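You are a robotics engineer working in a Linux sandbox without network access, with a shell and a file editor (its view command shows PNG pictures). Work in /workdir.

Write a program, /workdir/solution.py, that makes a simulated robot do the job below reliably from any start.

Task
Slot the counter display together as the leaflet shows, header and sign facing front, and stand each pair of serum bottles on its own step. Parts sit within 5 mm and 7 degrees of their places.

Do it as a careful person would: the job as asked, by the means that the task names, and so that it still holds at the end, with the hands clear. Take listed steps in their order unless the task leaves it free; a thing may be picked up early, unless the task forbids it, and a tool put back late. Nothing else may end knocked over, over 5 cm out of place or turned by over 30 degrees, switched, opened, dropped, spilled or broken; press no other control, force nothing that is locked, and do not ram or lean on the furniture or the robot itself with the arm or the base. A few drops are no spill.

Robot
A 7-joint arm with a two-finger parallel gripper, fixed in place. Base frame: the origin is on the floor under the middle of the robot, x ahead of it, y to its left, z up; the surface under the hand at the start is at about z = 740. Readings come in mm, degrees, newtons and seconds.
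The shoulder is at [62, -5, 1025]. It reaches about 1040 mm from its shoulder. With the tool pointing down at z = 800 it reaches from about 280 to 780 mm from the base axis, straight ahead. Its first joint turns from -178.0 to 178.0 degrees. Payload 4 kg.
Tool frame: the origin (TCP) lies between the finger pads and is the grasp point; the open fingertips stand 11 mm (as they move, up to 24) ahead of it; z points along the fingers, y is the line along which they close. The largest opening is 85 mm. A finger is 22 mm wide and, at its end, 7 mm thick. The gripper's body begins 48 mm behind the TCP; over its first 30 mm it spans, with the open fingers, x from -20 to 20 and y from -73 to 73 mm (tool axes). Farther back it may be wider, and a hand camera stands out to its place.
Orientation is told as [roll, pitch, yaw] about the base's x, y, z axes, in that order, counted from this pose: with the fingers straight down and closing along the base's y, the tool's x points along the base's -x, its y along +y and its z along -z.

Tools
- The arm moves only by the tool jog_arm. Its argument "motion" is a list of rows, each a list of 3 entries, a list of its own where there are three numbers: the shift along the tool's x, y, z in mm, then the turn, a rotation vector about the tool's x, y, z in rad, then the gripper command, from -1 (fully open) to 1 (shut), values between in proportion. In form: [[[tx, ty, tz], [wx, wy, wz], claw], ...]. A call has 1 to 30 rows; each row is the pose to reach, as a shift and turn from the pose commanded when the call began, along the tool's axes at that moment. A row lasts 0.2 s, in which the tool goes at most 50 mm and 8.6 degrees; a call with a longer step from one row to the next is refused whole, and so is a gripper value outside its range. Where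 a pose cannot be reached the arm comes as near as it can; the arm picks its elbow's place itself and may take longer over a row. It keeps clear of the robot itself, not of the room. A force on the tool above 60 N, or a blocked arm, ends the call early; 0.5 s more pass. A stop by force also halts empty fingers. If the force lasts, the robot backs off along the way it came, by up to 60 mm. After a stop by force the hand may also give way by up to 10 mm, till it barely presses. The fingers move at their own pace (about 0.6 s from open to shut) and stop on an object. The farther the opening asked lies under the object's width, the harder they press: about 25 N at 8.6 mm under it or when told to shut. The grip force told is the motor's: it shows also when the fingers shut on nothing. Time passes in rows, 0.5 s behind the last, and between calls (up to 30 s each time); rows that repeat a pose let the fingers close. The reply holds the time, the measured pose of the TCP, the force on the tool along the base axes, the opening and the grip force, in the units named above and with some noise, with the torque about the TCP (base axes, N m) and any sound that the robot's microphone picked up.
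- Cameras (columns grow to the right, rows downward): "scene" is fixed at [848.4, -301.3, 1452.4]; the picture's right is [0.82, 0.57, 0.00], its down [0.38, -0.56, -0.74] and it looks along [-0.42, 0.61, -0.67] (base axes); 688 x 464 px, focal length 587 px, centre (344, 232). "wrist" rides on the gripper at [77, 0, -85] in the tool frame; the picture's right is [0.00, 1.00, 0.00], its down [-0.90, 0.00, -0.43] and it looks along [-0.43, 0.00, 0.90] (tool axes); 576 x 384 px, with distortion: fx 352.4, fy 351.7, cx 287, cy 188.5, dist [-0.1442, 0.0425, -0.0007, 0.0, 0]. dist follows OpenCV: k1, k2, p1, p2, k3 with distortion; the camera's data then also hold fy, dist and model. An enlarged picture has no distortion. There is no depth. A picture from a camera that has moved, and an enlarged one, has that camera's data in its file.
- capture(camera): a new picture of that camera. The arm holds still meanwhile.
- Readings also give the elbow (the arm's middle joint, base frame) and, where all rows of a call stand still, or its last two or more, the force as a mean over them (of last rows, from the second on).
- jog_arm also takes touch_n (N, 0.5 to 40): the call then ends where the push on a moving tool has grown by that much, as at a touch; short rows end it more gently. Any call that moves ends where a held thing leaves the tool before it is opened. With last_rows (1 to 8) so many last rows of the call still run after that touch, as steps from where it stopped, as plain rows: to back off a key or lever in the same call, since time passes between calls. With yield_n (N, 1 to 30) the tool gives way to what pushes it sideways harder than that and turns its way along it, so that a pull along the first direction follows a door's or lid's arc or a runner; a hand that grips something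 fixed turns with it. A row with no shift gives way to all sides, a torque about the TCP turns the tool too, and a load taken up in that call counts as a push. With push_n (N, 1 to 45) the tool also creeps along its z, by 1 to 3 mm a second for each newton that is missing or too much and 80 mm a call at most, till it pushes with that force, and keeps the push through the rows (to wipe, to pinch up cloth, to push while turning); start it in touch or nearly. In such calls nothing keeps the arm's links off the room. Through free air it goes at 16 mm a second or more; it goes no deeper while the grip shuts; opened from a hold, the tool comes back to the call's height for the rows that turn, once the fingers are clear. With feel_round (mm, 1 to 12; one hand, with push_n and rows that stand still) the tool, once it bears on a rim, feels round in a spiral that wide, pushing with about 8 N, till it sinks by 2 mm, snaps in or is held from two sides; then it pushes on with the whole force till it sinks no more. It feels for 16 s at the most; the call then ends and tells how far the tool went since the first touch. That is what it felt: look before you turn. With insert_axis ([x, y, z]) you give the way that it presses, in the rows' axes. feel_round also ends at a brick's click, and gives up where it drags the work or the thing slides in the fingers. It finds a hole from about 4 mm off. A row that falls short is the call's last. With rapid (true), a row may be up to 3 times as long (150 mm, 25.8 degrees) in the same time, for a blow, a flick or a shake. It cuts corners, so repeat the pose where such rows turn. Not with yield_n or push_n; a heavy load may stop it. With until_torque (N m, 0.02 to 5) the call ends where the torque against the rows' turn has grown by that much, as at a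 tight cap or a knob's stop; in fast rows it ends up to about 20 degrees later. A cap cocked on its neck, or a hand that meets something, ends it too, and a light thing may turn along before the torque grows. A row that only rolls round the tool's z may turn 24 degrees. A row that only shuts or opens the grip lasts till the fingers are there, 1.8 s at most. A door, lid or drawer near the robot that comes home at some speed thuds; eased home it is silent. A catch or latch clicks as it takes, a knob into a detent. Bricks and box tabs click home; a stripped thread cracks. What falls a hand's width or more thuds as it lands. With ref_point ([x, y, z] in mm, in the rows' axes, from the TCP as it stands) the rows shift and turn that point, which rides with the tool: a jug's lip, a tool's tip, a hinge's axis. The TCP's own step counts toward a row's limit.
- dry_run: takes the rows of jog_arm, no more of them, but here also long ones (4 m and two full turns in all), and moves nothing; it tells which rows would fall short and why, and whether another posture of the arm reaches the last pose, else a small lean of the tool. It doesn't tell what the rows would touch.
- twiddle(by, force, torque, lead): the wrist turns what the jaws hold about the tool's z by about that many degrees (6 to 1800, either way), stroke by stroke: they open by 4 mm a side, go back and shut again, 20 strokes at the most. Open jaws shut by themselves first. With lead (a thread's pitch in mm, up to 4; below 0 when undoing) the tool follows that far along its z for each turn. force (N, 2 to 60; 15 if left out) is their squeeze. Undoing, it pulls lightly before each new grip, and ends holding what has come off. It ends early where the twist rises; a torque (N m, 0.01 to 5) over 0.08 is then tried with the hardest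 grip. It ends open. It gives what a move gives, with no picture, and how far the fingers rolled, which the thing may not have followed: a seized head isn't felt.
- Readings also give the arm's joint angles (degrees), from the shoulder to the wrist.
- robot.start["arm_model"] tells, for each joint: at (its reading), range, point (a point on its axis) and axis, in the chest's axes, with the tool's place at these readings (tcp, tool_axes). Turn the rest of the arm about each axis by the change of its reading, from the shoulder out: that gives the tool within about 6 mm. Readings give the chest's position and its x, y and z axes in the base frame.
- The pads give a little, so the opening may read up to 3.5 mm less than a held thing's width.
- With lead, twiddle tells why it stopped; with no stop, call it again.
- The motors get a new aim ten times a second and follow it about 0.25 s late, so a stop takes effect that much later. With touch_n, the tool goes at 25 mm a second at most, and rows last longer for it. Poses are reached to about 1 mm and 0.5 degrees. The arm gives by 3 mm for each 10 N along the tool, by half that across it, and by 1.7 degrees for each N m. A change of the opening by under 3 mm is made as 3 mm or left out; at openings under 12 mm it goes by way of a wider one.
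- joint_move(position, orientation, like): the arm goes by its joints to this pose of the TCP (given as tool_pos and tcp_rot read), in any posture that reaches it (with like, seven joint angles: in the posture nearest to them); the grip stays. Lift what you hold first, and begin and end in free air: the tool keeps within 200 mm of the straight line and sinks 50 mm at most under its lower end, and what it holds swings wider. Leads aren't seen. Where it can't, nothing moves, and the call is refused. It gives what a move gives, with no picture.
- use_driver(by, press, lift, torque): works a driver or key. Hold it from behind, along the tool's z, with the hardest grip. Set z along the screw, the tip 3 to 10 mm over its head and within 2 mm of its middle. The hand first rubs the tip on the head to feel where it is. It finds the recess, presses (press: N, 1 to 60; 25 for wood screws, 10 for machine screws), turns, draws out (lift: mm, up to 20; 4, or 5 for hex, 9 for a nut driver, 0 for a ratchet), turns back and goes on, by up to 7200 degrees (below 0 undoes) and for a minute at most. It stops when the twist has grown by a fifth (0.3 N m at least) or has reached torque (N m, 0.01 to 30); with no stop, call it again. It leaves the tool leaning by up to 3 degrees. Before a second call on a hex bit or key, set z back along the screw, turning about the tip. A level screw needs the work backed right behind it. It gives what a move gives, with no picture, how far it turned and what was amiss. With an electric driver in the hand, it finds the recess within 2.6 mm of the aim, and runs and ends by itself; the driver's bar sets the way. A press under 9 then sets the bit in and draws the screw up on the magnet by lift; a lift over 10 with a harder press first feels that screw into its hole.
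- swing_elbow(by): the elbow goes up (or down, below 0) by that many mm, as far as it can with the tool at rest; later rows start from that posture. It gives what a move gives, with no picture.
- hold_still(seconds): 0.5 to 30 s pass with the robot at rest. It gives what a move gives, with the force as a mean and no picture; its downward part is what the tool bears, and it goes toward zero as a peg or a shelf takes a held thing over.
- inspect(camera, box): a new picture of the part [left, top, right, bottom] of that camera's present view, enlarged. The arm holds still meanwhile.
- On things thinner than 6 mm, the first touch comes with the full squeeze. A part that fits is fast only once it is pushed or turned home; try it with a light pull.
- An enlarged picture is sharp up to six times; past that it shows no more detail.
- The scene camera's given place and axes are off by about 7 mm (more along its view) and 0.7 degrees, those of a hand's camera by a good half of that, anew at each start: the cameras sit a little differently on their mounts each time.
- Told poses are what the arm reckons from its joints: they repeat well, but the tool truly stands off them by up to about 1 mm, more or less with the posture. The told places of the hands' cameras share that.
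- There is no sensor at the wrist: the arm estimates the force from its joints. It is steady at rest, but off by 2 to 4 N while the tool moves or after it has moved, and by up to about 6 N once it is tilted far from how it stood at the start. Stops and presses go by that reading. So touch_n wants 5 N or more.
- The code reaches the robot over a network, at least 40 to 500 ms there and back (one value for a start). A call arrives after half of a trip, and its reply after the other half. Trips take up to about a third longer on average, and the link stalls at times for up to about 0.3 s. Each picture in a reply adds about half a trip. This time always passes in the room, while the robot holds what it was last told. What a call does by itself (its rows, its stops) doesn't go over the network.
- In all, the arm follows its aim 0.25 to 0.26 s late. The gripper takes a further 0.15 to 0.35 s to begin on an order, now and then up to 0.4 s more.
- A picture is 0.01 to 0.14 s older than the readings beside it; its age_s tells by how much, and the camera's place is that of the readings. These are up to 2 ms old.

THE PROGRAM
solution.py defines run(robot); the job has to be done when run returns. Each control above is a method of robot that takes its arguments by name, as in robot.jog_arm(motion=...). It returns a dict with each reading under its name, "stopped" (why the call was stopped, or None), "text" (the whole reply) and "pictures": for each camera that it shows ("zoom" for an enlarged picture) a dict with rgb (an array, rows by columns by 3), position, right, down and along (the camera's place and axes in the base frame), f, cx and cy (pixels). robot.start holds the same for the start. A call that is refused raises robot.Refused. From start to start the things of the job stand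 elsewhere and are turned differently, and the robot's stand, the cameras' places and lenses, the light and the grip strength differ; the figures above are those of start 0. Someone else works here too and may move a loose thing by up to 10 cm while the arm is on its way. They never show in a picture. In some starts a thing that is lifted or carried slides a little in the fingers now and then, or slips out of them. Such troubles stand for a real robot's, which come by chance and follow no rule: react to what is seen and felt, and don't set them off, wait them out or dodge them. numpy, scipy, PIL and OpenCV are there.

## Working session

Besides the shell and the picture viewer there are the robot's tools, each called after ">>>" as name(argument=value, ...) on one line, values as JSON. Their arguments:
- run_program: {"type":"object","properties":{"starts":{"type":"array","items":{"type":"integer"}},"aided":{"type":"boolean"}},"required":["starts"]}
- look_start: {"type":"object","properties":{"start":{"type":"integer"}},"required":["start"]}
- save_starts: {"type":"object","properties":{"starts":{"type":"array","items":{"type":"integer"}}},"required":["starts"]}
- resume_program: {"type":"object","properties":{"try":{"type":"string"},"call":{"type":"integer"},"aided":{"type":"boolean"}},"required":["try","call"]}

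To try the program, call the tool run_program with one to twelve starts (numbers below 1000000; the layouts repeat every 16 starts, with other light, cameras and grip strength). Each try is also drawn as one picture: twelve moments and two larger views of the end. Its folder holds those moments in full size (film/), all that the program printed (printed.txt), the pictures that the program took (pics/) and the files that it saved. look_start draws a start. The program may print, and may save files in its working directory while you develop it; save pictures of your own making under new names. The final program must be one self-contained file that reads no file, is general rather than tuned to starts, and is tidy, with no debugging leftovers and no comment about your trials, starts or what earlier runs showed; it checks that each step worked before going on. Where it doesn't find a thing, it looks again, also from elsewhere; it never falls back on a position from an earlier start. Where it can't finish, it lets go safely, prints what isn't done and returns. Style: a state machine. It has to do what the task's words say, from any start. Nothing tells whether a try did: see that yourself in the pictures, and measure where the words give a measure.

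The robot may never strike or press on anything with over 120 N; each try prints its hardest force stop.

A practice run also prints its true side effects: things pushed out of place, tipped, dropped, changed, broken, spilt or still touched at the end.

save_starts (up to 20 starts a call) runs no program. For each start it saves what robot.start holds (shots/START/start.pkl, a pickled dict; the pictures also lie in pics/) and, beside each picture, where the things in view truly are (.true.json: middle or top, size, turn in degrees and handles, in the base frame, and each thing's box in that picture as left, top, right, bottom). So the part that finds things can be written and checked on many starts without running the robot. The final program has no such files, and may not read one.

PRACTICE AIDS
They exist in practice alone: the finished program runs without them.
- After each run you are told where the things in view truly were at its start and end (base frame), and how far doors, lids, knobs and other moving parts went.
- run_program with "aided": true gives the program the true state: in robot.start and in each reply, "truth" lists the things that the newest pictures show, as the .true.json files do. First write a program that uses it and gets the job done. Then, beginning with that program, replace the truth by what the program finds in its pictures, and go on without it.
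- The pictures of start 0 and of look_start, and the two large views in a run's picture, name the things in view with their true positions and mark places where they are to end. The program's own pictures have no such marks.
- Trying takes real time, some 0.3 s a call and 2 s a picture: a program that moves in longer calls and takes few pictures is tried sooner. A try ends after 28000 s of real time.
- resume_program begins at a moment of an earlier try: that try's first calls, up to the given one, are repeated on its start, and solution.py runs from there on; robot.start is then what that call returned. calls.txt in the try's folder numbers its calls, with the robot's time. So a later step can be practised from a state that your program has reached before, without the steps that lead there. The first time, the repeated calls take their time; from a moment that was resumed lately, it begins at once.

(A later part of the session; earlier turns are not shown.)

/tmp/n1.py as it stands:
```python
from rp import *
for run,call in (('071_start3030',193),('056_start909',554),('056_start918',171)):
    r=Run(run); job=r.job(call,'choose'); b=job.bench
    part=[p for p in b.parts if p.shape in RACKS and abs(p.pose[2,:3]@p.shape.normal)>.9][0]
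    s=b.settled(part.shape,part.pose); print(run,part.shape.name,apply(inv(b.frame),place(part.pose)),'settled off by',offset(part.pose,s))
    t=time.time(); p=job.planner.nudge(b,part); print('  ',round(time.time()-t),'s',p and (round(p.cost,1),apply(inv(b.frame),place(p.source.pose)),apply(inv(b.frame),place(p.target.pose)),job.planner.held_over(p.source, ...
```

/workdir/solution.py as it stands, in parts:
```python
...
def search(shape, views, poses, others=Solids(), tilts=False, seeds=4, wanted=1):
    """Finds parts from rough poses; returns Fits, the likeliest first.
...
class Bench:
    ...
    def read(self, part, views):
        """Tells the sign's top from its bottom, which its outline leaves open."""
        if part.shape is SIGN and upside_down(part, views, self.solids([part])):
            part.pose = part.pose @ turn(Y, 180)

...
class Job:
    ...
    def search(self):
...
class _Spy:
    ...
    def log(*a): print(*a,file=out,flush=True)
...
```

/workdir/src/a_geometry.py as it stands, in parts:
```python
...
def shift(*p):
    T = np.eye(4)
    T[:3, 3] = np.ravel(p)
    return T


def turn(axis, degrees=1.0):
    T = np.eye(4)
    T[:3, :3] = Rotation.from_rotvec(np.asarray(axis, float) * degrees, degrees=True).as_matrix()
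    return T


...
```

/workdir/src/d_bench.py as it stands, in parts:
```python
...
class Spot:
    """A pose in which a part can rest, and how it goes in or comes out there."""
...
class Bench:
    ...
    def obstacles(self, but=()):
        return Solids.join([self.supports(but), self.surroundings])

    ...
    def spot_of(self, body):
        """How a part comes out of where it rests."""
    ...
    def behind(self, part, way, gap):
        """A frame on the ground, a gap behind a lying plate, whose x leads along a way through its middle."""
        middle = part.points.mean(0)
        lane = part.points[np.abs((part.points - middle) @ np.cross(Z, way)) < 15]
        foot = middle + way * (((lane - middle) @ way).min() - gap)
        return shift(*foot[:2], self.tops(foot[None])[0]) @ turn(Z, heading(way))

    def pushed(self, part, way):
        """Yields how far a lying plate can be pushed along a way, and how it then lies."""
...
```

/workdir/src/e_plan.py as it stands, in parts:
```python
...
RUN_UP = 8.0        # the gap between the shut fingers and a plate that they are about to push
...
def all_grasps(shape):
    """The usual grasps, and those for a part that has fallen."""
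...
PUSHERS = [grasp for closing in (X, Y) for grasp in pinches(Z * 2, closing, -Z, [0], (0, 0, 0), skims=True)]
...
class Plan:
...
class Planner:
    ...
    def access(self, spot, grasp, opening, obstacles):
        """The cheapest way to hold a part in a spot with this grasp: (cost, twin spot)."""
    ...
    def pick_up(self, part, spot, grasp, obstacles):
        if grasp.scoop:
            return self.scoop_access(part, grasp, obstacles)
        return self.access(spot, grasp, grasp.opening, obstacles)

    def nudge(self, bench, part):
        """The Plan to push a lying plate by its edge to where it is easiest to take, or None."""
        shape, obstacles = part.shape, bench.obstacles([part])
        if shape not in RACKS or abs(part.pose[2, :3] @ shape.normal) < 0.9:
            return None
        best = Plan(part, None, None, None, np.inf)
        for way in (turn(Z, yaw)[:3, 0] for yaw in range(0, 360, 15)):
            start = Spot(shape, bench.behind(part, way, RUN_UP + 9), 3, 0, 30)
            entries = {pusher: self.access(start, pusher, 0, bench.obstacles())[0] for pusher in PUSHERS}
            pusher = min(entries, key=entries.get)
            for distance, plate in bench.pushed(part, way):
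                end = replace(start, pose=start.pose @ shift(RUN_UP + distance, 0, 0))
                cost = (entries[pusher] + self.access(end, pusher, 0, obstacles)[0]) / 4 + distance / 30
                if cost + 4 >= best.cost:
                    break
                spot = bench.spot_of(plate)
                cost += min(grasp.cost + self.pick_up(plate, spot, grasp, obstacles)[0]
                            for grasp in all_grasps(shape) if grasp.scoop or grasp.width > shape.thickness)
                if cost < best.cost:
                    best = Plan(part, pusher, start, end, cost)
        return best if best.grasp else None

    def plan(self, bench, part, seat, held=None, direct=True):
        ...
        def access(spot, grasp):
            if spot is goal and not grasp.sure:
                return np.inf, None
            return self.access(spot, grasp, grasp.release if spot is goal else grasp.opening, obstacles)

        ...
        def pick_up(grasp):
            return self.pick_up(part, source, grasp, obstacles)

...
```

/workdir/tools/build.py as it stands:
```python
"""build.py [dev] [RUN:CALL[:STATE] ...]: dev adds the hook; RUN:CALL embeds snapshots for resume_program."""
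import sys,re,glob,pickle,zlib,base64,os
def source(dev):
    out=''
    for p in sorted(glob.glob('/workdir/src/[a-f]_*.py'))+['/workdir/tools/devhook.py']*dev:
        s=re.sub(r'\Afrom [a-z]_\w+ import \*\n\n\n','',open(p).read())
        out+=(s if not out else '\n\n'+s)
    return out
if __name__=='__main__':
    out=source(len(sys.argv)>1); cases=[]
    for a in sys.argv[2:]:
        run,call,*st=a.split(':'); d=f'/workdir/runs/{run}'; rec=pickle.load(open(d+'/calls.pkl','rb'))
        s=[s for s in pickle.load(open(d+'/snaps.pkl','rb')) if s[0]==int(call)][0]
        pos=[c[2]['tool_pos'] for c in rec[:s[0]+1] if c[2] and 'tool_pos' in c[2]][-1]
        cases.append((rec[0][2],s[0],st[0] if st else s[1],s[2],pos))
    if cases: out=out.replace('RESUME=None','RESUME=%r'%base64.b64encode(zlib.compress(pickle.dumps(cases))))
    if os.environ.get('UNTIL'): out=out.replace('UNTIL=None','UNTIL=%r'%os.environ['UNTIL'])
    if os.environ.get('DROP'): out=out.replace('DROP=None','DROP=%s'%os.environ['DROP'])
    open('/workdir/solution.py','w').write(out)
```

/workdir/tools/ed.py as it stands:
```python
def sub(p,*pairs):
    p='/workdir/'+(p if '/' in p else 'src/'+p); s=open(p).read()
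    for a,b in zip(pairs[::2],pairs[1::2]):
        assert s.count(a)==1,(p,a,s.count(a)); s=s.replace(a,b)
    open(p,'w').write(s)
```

```bash
cd /workdir && cat > /tmp/e1.py <<'EOF'
from ed import sub
sub('src/e_plan.py', '''        best = Plan(part, None, None, None, np.inf)
        for way in (turn(Z, yaw)[:3, 0] for yaw in range(0, 360, 15)):
            start = Spot(shape, bench.behind(part, way, RUN_UP + 9), 3, 0, 30)
            entries = {pusher: self.access(start, pusher, 0, bench.obstacles())[0] for pusher in PUSHERS}
            pusher = min(entries, key=entries.get)
            for distance, plate in bench.pushed(part, way):
                end = replace(start, pose=start.pose @ shift(RUN_UP + distance, 0, 0))
                cost = (entries[pusher] + self.access(end, pusher, 0, obstacles)[0]) / 4 + distance / 30
                if cost + 4 >= best.cost:
                    break
                spot = bench.spot_of(plate)
                cost += min(grasp.cost + self.pick_up(plate, spot, grasp, obstacles)[0]
                            for grasp in all_grasps(shape) if grasp.scoop or grasp.width > shape.thickness)
                if cost < best.cost:
                    best = Plan(part, pusher, start, end, cost)
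        return best if best.grasp else None
''', '''        pushes = []
        for way in (turn(Z, yaw)[:3, 0] for yaw in range(0, 360, 15)):
            start = Spot(shape, bench.behind(part, way, RUN_UP + 9), 3, 0, 30)
            entries = {pusher: self.access(start, pusher, 0, bench.obstacles())[0] for pusher in PUSHERS}
            pusher = min(entries, key=entries.get)
            for distance, plate in bench.pushed(part, way) if entries[pusher] < np.inf else ():
                end = replace(start, pose=start.pose @ shift(RUN_UP + distance + 3, 0, 0))
                cost = (entries[pusher] + self.access(end, pusher, 0, obstacles)[0]) / 4 + distance / 30
                if cost == np.inf:
                    break
                pushes.append((Plan(part, pusher, start, end, cost), plate))
        grasps = [grasp for grasp in all_grasps(shape) if grasp.scoop or grasp.width > shape.thickness]
        for plan, plate in sorted(pushes, key=lambda push: push[0].cost):
            spot = bench.spot_of(plate)
            if any(grasp.cost + self.pick_up(plate, spot, grasp, obstacles)[0] < 9 for grasp in grasps):
                return plan
        return None
''')
sub('src/e_plan.py', "to where it is easiest to take, or None.", "to where it is easy to take, or None.")
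EOF
PYTHONPATH=tools:$PYTHONPATH python /tmp/e1.py && python tools/build.py dev >/dev/null && PYTHONPATH=tools:$PYTHONPATH python /tmp/n1.py
```

```text
071_start3030 header [-250.6    50.01   12.11] settled off by [ 0.    0.41 -0.08  0.24  0.   -0.31]
   12 s (np.float64(0.9), array([-250.6 ,  -17.58,    0.  ]), array([-250.6 ,    8.42,    0.  ]), 0.0, 0.0)
056_start909 sign [-272.25  -48.53    4.57] settled off by [-0.05 -3.47 -0.76 -3.67 -0.   -0.97]
   1 s (np.float64(0.8), array([-309.57,  -11.33,    0.  ]), array([-291.15,  -29.69,    0.  ]), 0.0, 0.0)
056_start918 header [-262.41  159.34   -0.27] settled off by [ 0.    0.06  0.   -0.36 -0.    0.02]
   0 s None
```

```bash
cd /workdir && UNTIL="purple bottle" python tools/build.py dev 071_start3030:193:choose 056_start909:554 && ls -la solution.py
```

```text
-rw-r--r-- 1 agent agent 144362 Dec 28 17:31 solution.py
```

>>> resume_program(try="071_start3030", call=193, aided=true)

```text
start 3030: the program ran to its end; ended at 512 s after 74 calls; force stops 0; side effects: none; picture: runs/072_start3030/film.png
truly, at the start (base frame, mm): display side middle [313.0, 468.0, 824.0], turned -45.0 degrees; display side middle [270.0, 511.0, 824.0], turned -45.0 degrees; display step middle [712.0, 288.0, 763.0], turned -45.0 degrees; serum bottle middle [429.0, 239.0, 782.0], turned -20.0 degrees; serum bottle middle [305.0, 362.0, 782.0], turned -95.0 degrees; display step middle [655.0, 231.0, 763.0], turned -45.0 degrees; serum bottle middle [499.0, 141.0, 782.0], turned 105.0 degrees; serum bottle middle [387.0, 280.0, 782.0], turned -45.0 degrees; display step middle [599.0, 175.0, 763.0], turned -45.0 degrees; serum bottle middle [346.0, 321.0, 782.0], turned -70.0 degrees; serum bottle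 middle [470.0, 198.0, 782.0], turned 5.0 degrees; display header middle [362.0, 645.0, 800.0], turned -45.0 degrees; display sign middle [206.0, 581.0, 769.0], turned -45.0 degrees
truly, at the end (base frame, mm): display side middle [544.0, 373.0, 830.0], turned -45.0 degrees; display side middle [445.0, 472.0, 830.0], turned -45.0 degrees; display step middle [526.0, 455.0, 867.0], turned -45.0 degrees; serum bottle middle [430.0, 237.0, 782.0], turned -20.0 degrees; serum bottle middle [307.0, 360.0, 782.0], turned -95.0 degrees; display step middle [489.0, 417.0, 837.0], turned -45.0 degrees; serum bottle middle [501.0, 140.0, 782.0], turned 105.0 degrees; serum bottle middle [389.0, 278.0, 782.0], turned -45.0 degrees; display step middle [452.0, 379.0, 807.0], turned -45.0 degrees; serum bottle middle [348.0, 319.0, 782.0], turned -70.0 degrees; serum bottle middle [471.0, 196.0, 782.0], turned 5.0 degrees; display header middle [551.0, 478.0, 912.0], turned -45.0 degrees; display sign middle [208.0, 579.0, 769.0], turned -45.0 degrees; display plinth middle [488.0, 415.0, 761.0], turned -45.0 degrees; display work board middle [459.0, 385.0, 750.0], turned -45.0 degrees; display leaflet middle [725.0, 569.0, 873.0], turned -40.0 degrees
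Not done: left purple bottle, right purple bottle, left yellow bottle, right yellow bottle, left pink bottle, right pink bottle, sign
```

```bash
cd /workdir && cut -c1-170 runs/072_start3030/log.txt | head -50
```

```text
193 0s choose>nudge header cost 0.9 (-250.6 -17.6 0.0) to (-250.6 8.4 0.0) cpu14
193 382s nudge>search 
205 396s search>choose missing [] head(-251.2 71.7 13.8)t90 err(0.3 -1.4 -0.9) tilt 0/0 cpu23
214 396s choose>approach header cost 7.3 to '' lean 0.0 0.0 tilt 50 0 w6 at(-160.0 -85.7 52.5)t0 cpu58
214 435s approach>grasp  fit 1162/0.96 err(-0.0 -1.2 -1.5) tilt 90/90
218 451s grasp>lift w 6.0 scoop
229 457s aim>insert slip(-1.3 0.4 2.4 1.5 0.7 -0.1) fit 1069/0.96 err(-0.2 -1.4 -0.7) tilt 2/2 | base fit 936/0.96 err(0.0 -1.1 -0.1) tilt 0/0
231 468s insert>release stops [0.1] left 0.1 F(-2.9 -0.7 1.0) misses 0
238 473s verify>choose misfit(-0.6 2.2 -0.4) 2.4 fit 1026/0.94 err(1.7 -1.5 -0.7) tilt 2/0
240 473s choose>approach header cost 1.5 to 'header' lean 0.0 1.25 tilt 2 0 w6
240 478s approach>grasp  fit 916/0.95 err(1.7 -1.9 -0.5) tilt 2/0
244 488s grasp>lift w 6.0 look 146/0.96/0.96
254 494s aim>insert slip(4.0 -0.9 0.6 -0.0 -0.4 0.1) fit 1313/0.92 err(-1.6 -1.1 -1.6) tilt 3/3 | base fit 2942/0.97 err(-0.1 -1.0 -0.3) tilt 0/0
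256 502s insert>release stops [] left -0.7 F(-2.9 -1.6 2.3) misses 0
263 507s verify>choose misfit(-0.2 1.0 0.2) 0.4 fit 1294/0.93 err(-1.0 -1.0 -0.4) tilt 0/0
265 507s choose>approach left purple bottle cost 0.1 to 'left purple bottle' lean 0.0 0.0 tilt 0 0 w26
```

View /workdir/runs/072_start3030/film.png

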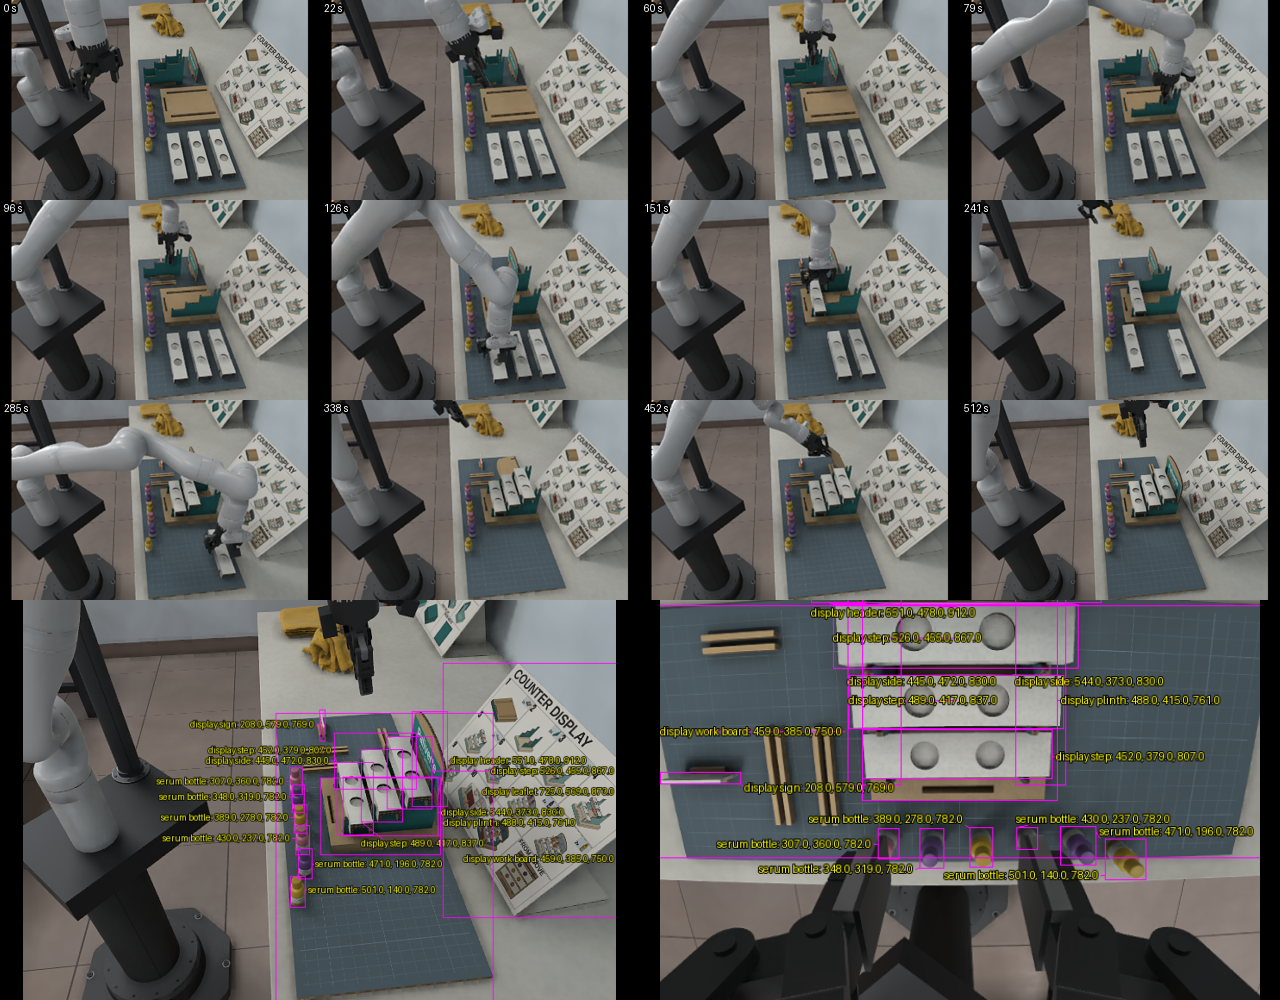

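>>> resume_program(try="056_start909", call=554, aided=true)

```text
start 909: the program ran to its end; ended at 1386 s after 134 calls; force stops 0; side effects: none; picture: runs/073_start909/film.png
truly, at the start (base frame, mm): display side middle [206.0, 503.0, 824.0], turned -45.0 degrees; display side middle [164.0, 546.0, 824.0], turned -45.0 degrees; display step middle [606.0, 323.0, 763.0], turned -45.0 degrees; serum bottle middle [341.0, 281.0, 782.0], turned 108.0 degrees; serum bottle middle [199.0, 397.0, 782.0], turned -95.0 degrees; display step middle [549.0, 267.0, 763.0], turned -45.0 degrees; serum bottle middle [404.0, 192.0, 782.0], turned 30.0 degrees; serum bottle middle [282.0, 330.0, 782.0], turned -7.0 degrees; display step middle [493.0, 210.0, 763.0], turned -45.0 degrees; serum bottle middle [248.0, 375.0, 782.0], turned 91.0 degrees; serum bottle middle [363.0, 233.0, 782.0], turned 5.0 degrees; display header middle [256.0, 680.0, 800.0], turned -45.0 degrees; display sign middle [100.0, 617.0, 769.0], turned -45.0 degrees; display work board middle [351.0, 422.0, 750.0], turned -45.0 degrees; display plinth middle [380.0, 451.0, 761.0], turned -45.0 degrees
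truly, at the end (base frame, mm): display side middle [437.0, 412.0, 830.0], turned -45.0 degrees; display side middle [338.0, 512.0, 830.0], turned -45.0 degrees; display step middle [382.0, 456.0, 837.0], turned 135.0 degrees; serum bottle middle [320.0, 442.0, 850.0], turned 116.0 degrees; serum bottle middle [366.0, 396.0, 850.0], turned -99.0 degrees; display step middle [344.0, 419.0, 807.0], turned 135.0 degrees; serum bottle middle [359.0, 479.0, 880.0], turned 69.0 degrees; serum bottle middle [405.0, 432.0, 880.0], turned -20.0 degrees; display step middle [419.0, 494.0, 867.0], turned -45.0 degrees; serum bottle middle [441.0, 471.0, 910.0], turned 66.0 degrees; serum bottle middle [397.0, 517.0, 910.0], turned 14.0 degrees; display header middle [443.0, 519.0, 912.0], turned -45.0 degrees; display sign middle [311.0, 386.0, 781.0], turned -45.0 degrees; display work board middle [352.0, 422.0, 750.0], turned -45.0 degrees; display plinth middle [381.0, 455.0, 761.0], turned -45.0 degrees
The display stands complete.
```

```bash
cd /workdir && cut -c1-170 runs/073_start909/log.txt | head -50; sed -n 1,200p tools/build.py | grep -n "DROP" 
```

```text
554 0s choose>nudge sign cost 0.8 (-309.6 -11.3 0.0) to (-291.2 -29.7 0.0) cpu50
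554 1156s nudge>search 
566 1169s search>choose missing [] sign(-273.8 -61.2 6.1)t93 err(-0.1 -0.6 -0.3) tilt 0/0 cpu20
575 1169s choose>approach sign cost 15.6 to '' lean 0.0 0.0 tilt 38 45 w42s at(-315.4 -80.8 40.0)t90 cpu44
575 1210s approach>grasp  fit 473/1.00 err(0.2 1.0 -1.0) tilt 91/90
580 1223s grasp>lift w 42.0 look 215/0.97/0.86
595 1233s aim>insert slip(-4.4 -1.0 -0.4 -0.8 -0.2 0.2) fit 498/0.93 err(-0.8 1.0 -2.6) tilt 90/90 | base fit 0/0.00 err(-1.0 -0.3 0.1) tilt 0/0
597 1239s insert>release stops [] left -2.4 F(1.0 -1.7 3.6) misses 0
604 1244s verify>choose misfit(2.6 1.2 -1.1) 0.5 fit 510/0.98 err(-0.1 1.6 -3.0) tilt 90/90
606 1244s choose>approach sign cost 9.9 to '' lean 0.0 0.0 tilt 60 30 w4 at(-220.4 -85.5 21.0)t0
606 1255s approach>grasp  fit 136/1.00 err(-2.3 0.4 -3.6) tilt 91/90
610 1264s grasp>lift w 4.0 look 120/0.86/0.70
619 1272s carry>EXC 
   REFUSED it found no way there; nothing moved
620 1306s recover>carry 
637 1312s aim>insert slip(-2.0 0.5 -0.7 0.1 -1.1 -0.1) fit 157/0.80 err(-4.4 0.5 -0.5) tilt 1/1 | base fit 0/0.00 err(-1.0 -0.3 0.1) tilt 0/0
639 1321s insert>aim stops [7.3, 7.3] left 34.7 F(1.2 1.8 1.8) misses 1
646 1321s aim>insert slip(5.7 -1.0 -2.7 0.1 -0.1 -0.1) fit 181/0.89 err(1.1 1.5 -1.9) tilt 1/1 | base fit 0/0.00 err(-1.0 -0.3 0.1) tilt 0/0
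648 1327s insert>release stops [] left -1.2 F(1.7 -0.1 3.5) misses 1
655 1331s verify>choose misfit(1.8 0.0 -1.3) 0.5 fit 270/0.87 err(-0.7 1.3 -1.8) tilt 0/0
657 1331s choose>approach sign cost 4.8 to 'sign' lean 0.0 0.0 tilt 0 0 w4
657 1339s approach>grasp  fit 303/0.90 err(0.1 1.5 -1.6) tilt 1/0
661 1348s grasp>lift w 4.0 look 157/0.98/0.97
672 1359s aim>insert slip(-2.0 0.4 -1.4 0.4 0.5 0.0) fit 350/1.00 err(-0.2 0.9 -0.9) tilt 1/1 | base fit 2119/0.96 err(0.2 -0.2 -0.5) tilt 0/0
674 1363s insert>release stops [] left 0.5 F(1.1 -0.4 6.0) misses 0
678 1368s verify>choose misfit(-0.4 0.4 -0.2) 0.2 fit 437/1.00 err(-0.2 1.2 -0.6) tilt 0/0
680 1368s choose>review 
680 1385s review>stop missing []  err(-0.2 -0.3 -0.2) tilt 0/0
18:    if os.environ.get('DROP'): out=out.replace('DROP=None','DROP=%s'%os.environ['DROP'])
```

```bash
cd /workdir && cat tools/build.py | head -40; grep -n "DROP" -A14 tools/hook*.py tools/dev*.py 2>/dev/null | cut -c1-160 | head -60; cat tools/lg.py | head -30
```

```text
"""build.py [dev] [RUN:CALL[:STATE] ...]: dev adds the hook; RUN:CALL embeds snapshots for resume_program."""
import sys,re,glob,pickle,zlib,base64,os
def source(dev):
    out=''
    for p in sorted(glob.glob('/workdir/src/[a-f]_*.py'))+['/workdir/tools/devhook.py']*dev:
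        s=re.sub(r'\Afrom [a-z]_\w+ import \*\n\n\n','',open(p).read())
        out+=(s if not out else '\n\n'+s)
    return out
if __name__=='__main__':
    out=source(len(sys.argv)>1); cases=[]
    for a in sys.argv[2:]:
        run,call,*st=a.split(':'); d=f'/workdir/runs/{run}'; rec=pickle.load(open(d+'/calls.pkl','rb'))
        s=[s for s in pickle.load(open(d+'/snaps.pkl','rb')) if s[0]==int(call)][0]
        pos=[c[2]['tool_pos'] for c in rec[:s[0]+1] if c[2] and 'tool_pos' in c[2]][-1]
        cases.append((rec[0][2],s[0],st[0] if st else s[1],s[2],pos))
    if cases: out=out.replace('RESUME=None','RESUME=%r'%base64.b64encode(zlib.compress(pickle.dumps(cases))))
    if os.environ.get('UNTIL'): out=out.replace('UNTIL=None','UNTIL=%r'%os.environ['UNTIL'])
    if os.environ.get('DROP'): out=out.replace('DROP=None','DROP=%s'%os.environ['DROP'])
    open('/workdir/solution.py','w').write(out)
tools/devhook.py:85:DROP=None
tools/devhook.py-86-def forced_drop(job,log):
tools/devhook.py:87:    """DROP = (salt, {word: chance}): lets go part way along the route, once a seat."""
tools/devhook.py:88:    if not DROP or job.counts['forced '+job.seat.name]: return
tools/devhook.py-89-    job.counts['forced '+job.seat.name]+=1
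tools/devhook.py:90:    rng=np.random.default_rng([DROP[0],SEATS.index(job.seat),int(abs(job.robot.start['tool_pos'][0])*10)])
tools/devhook.py:91:    if rng.random()>max([p for w,p in DROP[1].items() if w in job.seat.name],default=0): return
tools/devhook.py:92:    if len(DROP)>2:
tools/devhook.py:93:        rng=np.random.default_rng([DROP[0],int(job.eyes.first['scene'].image.sum())%100000])
tools/devhook.py:94:        d=np.array([rng.uniform(*r) for r in DROP[2]]); c=place(job.arm.pose@inv(job.held.pose))
tools/devhook.py-95-        T=shift(job.bench.frame[:3,:3]@d[:3])@turned_about(c,Z,d[3])@job.arm.pose
tools/devhook.py-96-        job.arm.follow([job.arm.lean(shift(0,0,d[2])@job.arm.pose)[0],job.arm.lean(T)[0]],.3)
tools/devhook.py:97:        log(f'   DROP {job.seat.name} by',np.round(d)); job.arm.grip(job.held.width+20); raise Interrupted
tools/devhook.py-98-    t=job.plan.target; pts=np.r_[hand_points(round(job.arm.width)),apply(inv(job.held.pose),job.plan.part.shape.points)]
tools/devhook.py-99-    poses,rooms=job.planner.route(job.planner.held_over(t,job.held,t.depth+HOVER)[0],pts,job.bench.supports(),job.bench.surroundings)
tools/devhook.py-100-    share=rng.random()**1.3; n=max(1,int(share*len(poses))); job.move(poses[:n],np.clip(rooms[:n]/35,.3,.8))
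tools/devhook.py:101:    log(f'   DROP {job.seat.name} share {share:.2f} at',np.round(apply(inv(job.bench.frame),place(job.arm.pose@inv(job.held.pose)))))
tools/devhook.py-102-    job.arm.grip(job.held.width+9); raise Interrupted
tools/devhook.py-103-def blank(start):
tools/devhook.py-104-    for k,p in start['pictures'].items(): p['rgb']=np.full((464,688,3) if k=='scene' else (384,576,3),128,np.uint8)
tools/devhook.py-105-    return start
tools/devhook.py-106-RESUME=None
tools/devhook.py-107-UNTIL=None
tools/devhook.py-108-def run(robot):
tools/devhook.py-109-    out=open('log.txt','w')
tools/devhook.py-110-    def log(*a): print(*a,file=out,flush=True)
tools/devhook.py-111-    start=None
tools/devhook.py-112-    if RESUME: start,n0,name,blob,_=min(_pk.loads(_zl.decompress(_b64.b64decode(RESUME))),key=lambda c:norm(np.array(c[4])-robot.start['too
tools/devhook.py-113-    spy=_Spy(robot,log,start)
tools/devhook.py-114-    try:
tools/devhook.py-115-        job=Job(spy)
"""lg.py RUNPREFIX: only the unusual lines of each log, and the end state against the truth."""
import sys,glob,re,pickle,numpy as np
NORMAL={'survey>choose','choose>approach','approach>grasp','grasp>carry','grasp>lift','aim>insert','insert>release','verify>choose','choose>review','review>stop'}
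for d in sorted(glob.glob(f'/workdir/runs/{sys.argv[1]}*'),key=lambda d:int(d.split('start')[1])):
    L=open(d+'/log.txt').read().split('\n'); print('==',d.split('/')[-1],'layout',int(d.split('start')[1])%16,L[-2].split()[1] if len(L)>1 and len(L[-2].split())>1 else '',open(d+'/printed.txt').read().strip()[:200])
    seat=''; n=0
    for l in L:
        w=l.split()
        if not w: continue
        m=re.search(r'choose>approach (.*?) cost',l)
        if m: seat=m.group(1)
        odd=len(w)<3 or w[2] not in NORMAL or "missing ['" in l or "to ''" in l
        m=re.search(r'slip\(([^)]*)\)',l)
        if m and max(map(abs,map(float,m.group(1).split())))>3.5: odd=True
        m=re.search(r'misfit\(([^)]*)\) ([\d.]+)',l)
        if m and (np.linalg.norm(list(map(float,m.group(1).split())))>3 or float(m.group(2))>3): odd=True
        m=re.search(r'fit (\d+)/([\d.]+)',l)
        if m and float(m.group(2))<(.4 if 'bottle' in seat else .55): odd=True
        if odd:
            n+=1
            if n<=int(sys.argv[2] if len(sys.argv)>2 else 14): print('  ',seat[:12].ljust(12),l[:175])
    try:
        rec=pickle.load(open(d+'/calls.pkl','rb')); T=[c[2]['truth'] for c in rec if c[2] and c[2].get('truth') and any('plinth' in t['name'] for t in c[2]['truth'])][-1]
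        pl=[t for t in T if 'plinth' in t['name']][0]; yk=[k for k in pl if k.startswith(('turn','yaw'))][0]; a=np.radians(pl[yk]); R=np.array([[np.cos(a),np.sin(a),0],[-np.sin(a),np.cos(a),0],[0,0,1]])
        W=[('side',x,9.3,69) for x in(70,-70)]+[('step',0,-52.3+53*k,46+30*k) for k in range(3)]+[('header',0,88.5,151),('sign',0,-97.7,20)]+[('bottle',x,-52.3+53*k,89+30*k) for k in range(3) for x in(32,-32)]
        E=[]
        for nm,*p in W:
            c=[(np.linalg.norm(R@(np.array(t['centre'])-pl['centre'])-p),t) for t in T if nm in t['name']]
            e,t=min(c,key=lambda c:c[0],default=(99,dict(tilt=0,**{yk:pl[yk]}))); y=0 if nm=='bottle' else abs((t[yk]-pl[yk]+180)%360-180); y=min(y,180-y) if nm=='step' else y
            E.append((nm,e,max(t['tilt'],y)))
```

```bash
cd /workdir && python tools/build.py && awk 'length>120' solution.py | head; wc solution.py; python -m pyflakes solution.py 2>&1 | head; python - <<'EOF'
import ast,re,collections
s=open('solution.py').read(); t=ast.parse(s)
defs=set()
for n in ast.walk(t):
    if isinstance(n,(ast.FunctionDef,ast.ClassDef)): defs.add(n.name)
for n in t.body:
    if isinstance(n,ast.Assign):
        for x in ast.walk(n):
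            if isinstance(x,ast.Name) and isinstance(x.ctx,ast.Store): defs.add(x.id)
    if isinstance(n,(ast.Import,ast.ImportFrom)):
        for a in n.names: defs.add(a.asname or a.name)
c=collections.Counter(re.findall(r'\w+',s))
print('once:',[d for d in defs if c[d]<2])
print([l for l in s.split('\n') if re.search(r'open\(|pickle|truth|print\(|\btrial|start \d|debug|TODO',l)])
EOF
sed -n 1,40p solution.py
```

```text
  2428  14366 118434 solution.py
python3.13: No module named pyflakes
once: ['recover', 'aim', 'survey', 'put_back', 'choose', 'verify', 'review', 'approach']
['        trials = []', '            trials.append((refine([body], views, plays, (14, *FAR), cameras={camera: mount})[0], camera.correction))', '        seeds = sorted(trials, key=lambda trial: -trial[0].merit)[:1]', '    trials = []', '        trials.append((sum(fit.merit for fit in fits), camera.correction))', '    camera.correction = max(trials, key=lambda trial: trial[0])[1]', '            print("Stopped:", reason)', '            print("The hand couldn\'t be taken clear.")', '        print("Not done: " + ", ".join(undone) if undone else "The display stands complete.")']
"""Slots a card counter display together and stands six serum bottles on its steps.

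Every part is found by fitting its model to the camera pictures. A state machine
takes the parts in the leaflet's order: find, pick, carry, insert, check.
Lengths are in mm, angles in degrees, poses are 4 x 4 matrices in the base frame.
"""
from collections import Counter
from copy import copy
from dataclasses import dataclass, replace
from enum import Enum, auto
from functools import cached_property, lru_cache
from itertools import product

import cv2
import numpy as np
from scipy.ndimage import gaussian_filter
from scipy.optimize import linprog
from scipy.spatial import KDTree
from scipy.spatial.transform import Rotation

# ------------------------------------------------------------------ poses

X, Y, Z = np.eye(3)
inv = np.linalg.inv
norm = np.linalg.norm


def unit(v):
    return v / np.maximum(norm(v, axis=-1, keepdims=True), 1e-9)


def shift(*p):
    T = np.eye(4)
    T[:3, 3] = np.ravel(p)
    return T


def turn(axis, degrees=1.0):
    T = np.eye(4)
    T[:3, :3] = Rotation.from_rotvec(np.asarray(axis, float) * degrees, degrees=True).as_matrix()
```

```bash
cd /workdir && cat tools/endcheck.py tools/ends.py | cut -c1-220
```

```text
"""endcheck.py < lines 'start: side side step b b step b b step b b header sign plinth', each x,y,z[,yaw]"""
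import sys,numpy as np
K='side side step bottle bottle step bottle bottle step bottle bottle header sign'.split()
W=[('side',x,9.3,69) for x in(70,-70)]+[('step',0,-52.3+53*k,46+30*k) for k in range(3)]+[('header',0,88.5,151),('sign',0,-97.7,20)]+[('bottle',x,-52.3+53*k,89+30*k) for k in range(3) for x in(32,-32)]
for l in sys.stdin:
    if ':' not in l: continue
    n,r=l.split(':'); T=[np.array((list(map(float,w.split(',')))+[-45])[:4]) for w in r.split()]; pl=T.pop(); assert len(T)==13
    a=np.radians(pl[3]); R=np.array([[np.cos(a),np.sin(a),0],[-np.sin(a),np.cos(a),0],[0,0,1]]); E=[]
    for nm,*p in W:
        e,t=min(((np.linalg.norm(R@(t[:3]-pl[:3])-p),t) for k,t in zip(K,T) if k==nm),key=lambda c:c[0])
        y=0 if nm=='bottle' else abs((t[3]-pl[3]+180)%360-180); E.append((nm,e,min(y,180-y) if nm=='step' else y))
    pairs=T[3][2]==T[4][2] and T[6][2]==T[7][2] and T[9][2]==T[10][2]
    print(n,'worst %s %.1f mm, %.0f deg'%(*max(E,key=lambda e:e[1])[:2],max(e[2] for e in E)),'pairs together' if pairs else 'PAIRS SPLIT')
import sys,glob,os
from PIL import Image,ImageDraw
ds=sorted(glob.glob(f'/workdir/runs/{sys.argv[1]}_*'),key=lambda d:int(d.split('start')[1]))
W,H=344,232; M=Image.new('RGB',(W*4,H*((len(ds)+3)//4)))
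for k,d in enumerate(ds):
    f=max(glob.glob(d+'/pics/*zoom.png'),key=lambda f:int(os.path.basename(f).split('_')[0]))
    im=Image.open(f).convert('RGB').resize((W,H),Image.LANCZOS); ImageDraw.Draw(im).text((4,4),d.split('start')[1],fill='yellow'); M.paste(im,(W*(k%4),H*(k//4)))
M.save('/workdir/view/ends.png')
```

```bash
cd /workdir && grep -n "trial" src/*.py && sed -i 's/\btrials\b/guesses/g; s/\btrial\b/guess/g' src/*.py && grep -n "guess" src/*.py | cut -c1-150; awk 'length>120' src/*.py
```

```text
src/d_bench.py:465:        trials = []
src/d_bench.py:469:            trials.append((refine([body], views, plays, (14, *FAR), cameras={camera: mount})[0], camera.correction))
src/d_bench.py:470:        seeds = sorted(trials, key=lambda trial: -trial[0].merit)[:1]
src/d_bench.py:489:    trials = []
src/d_bench.py:493:        trials.append((sum(fit.merit for fit in fits), camera.correction))
src/d_bench.py:494:    camera.correction = max(trials, key=lambda trial: trial[0])[1]
src/d_bench.py:405:        guesses = [resting_poses(shape, masked, spots, rest) for rest in shape.rests]
src/d_bench.py:406:        guesses += [resting_poses(shape, masked, spots[norm((spots - place(pose))[:, :2], axis=1) < 130])
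src/d_bench.py:408:        guesses += [loose_poses(shape, masked, apply(frame, np.moveaxis(space, 0, -1)), 8, colour)
src/d_bench.py:412:        for poses in guesses:
src/d_bench.py:465:        guesses = []
src/d_bench.py:469:            guesses.append((refine([body], views, plays, (14, *FAR), cameras={camera: mount})[0], camera.correction))
src/d_bench.py:470:        seeds = sorted(guesses, key=lambda guess: -guess[0].merit)[:1]
src/d_bench.py:489:    guesses = []
src/d_bench.py:493:        guesses.append((sum(fit.merit for fit in fits), camera.correction))
src/d_bench.py:494:    camera.correction = max(guesses, key=lambda guess: guess[0])[1]
```

```bash
cd /workdir && sed -n 455,472p src/d_bench.py | head -5 && python tools/build.py && cp solution.py tools/final_074.py.txt && python -c "import ast;ast.parse(open('solution.py').read())" && grep -c "log(" solution.py
```

```text
    return best.pose if best and best.seen > 450 and best.support > 0.5 else None


def take_stock(views, rough):
    """Corrects the wrist camera on the plinth and finds the parts; None if it isn't the plinth."""
2
```

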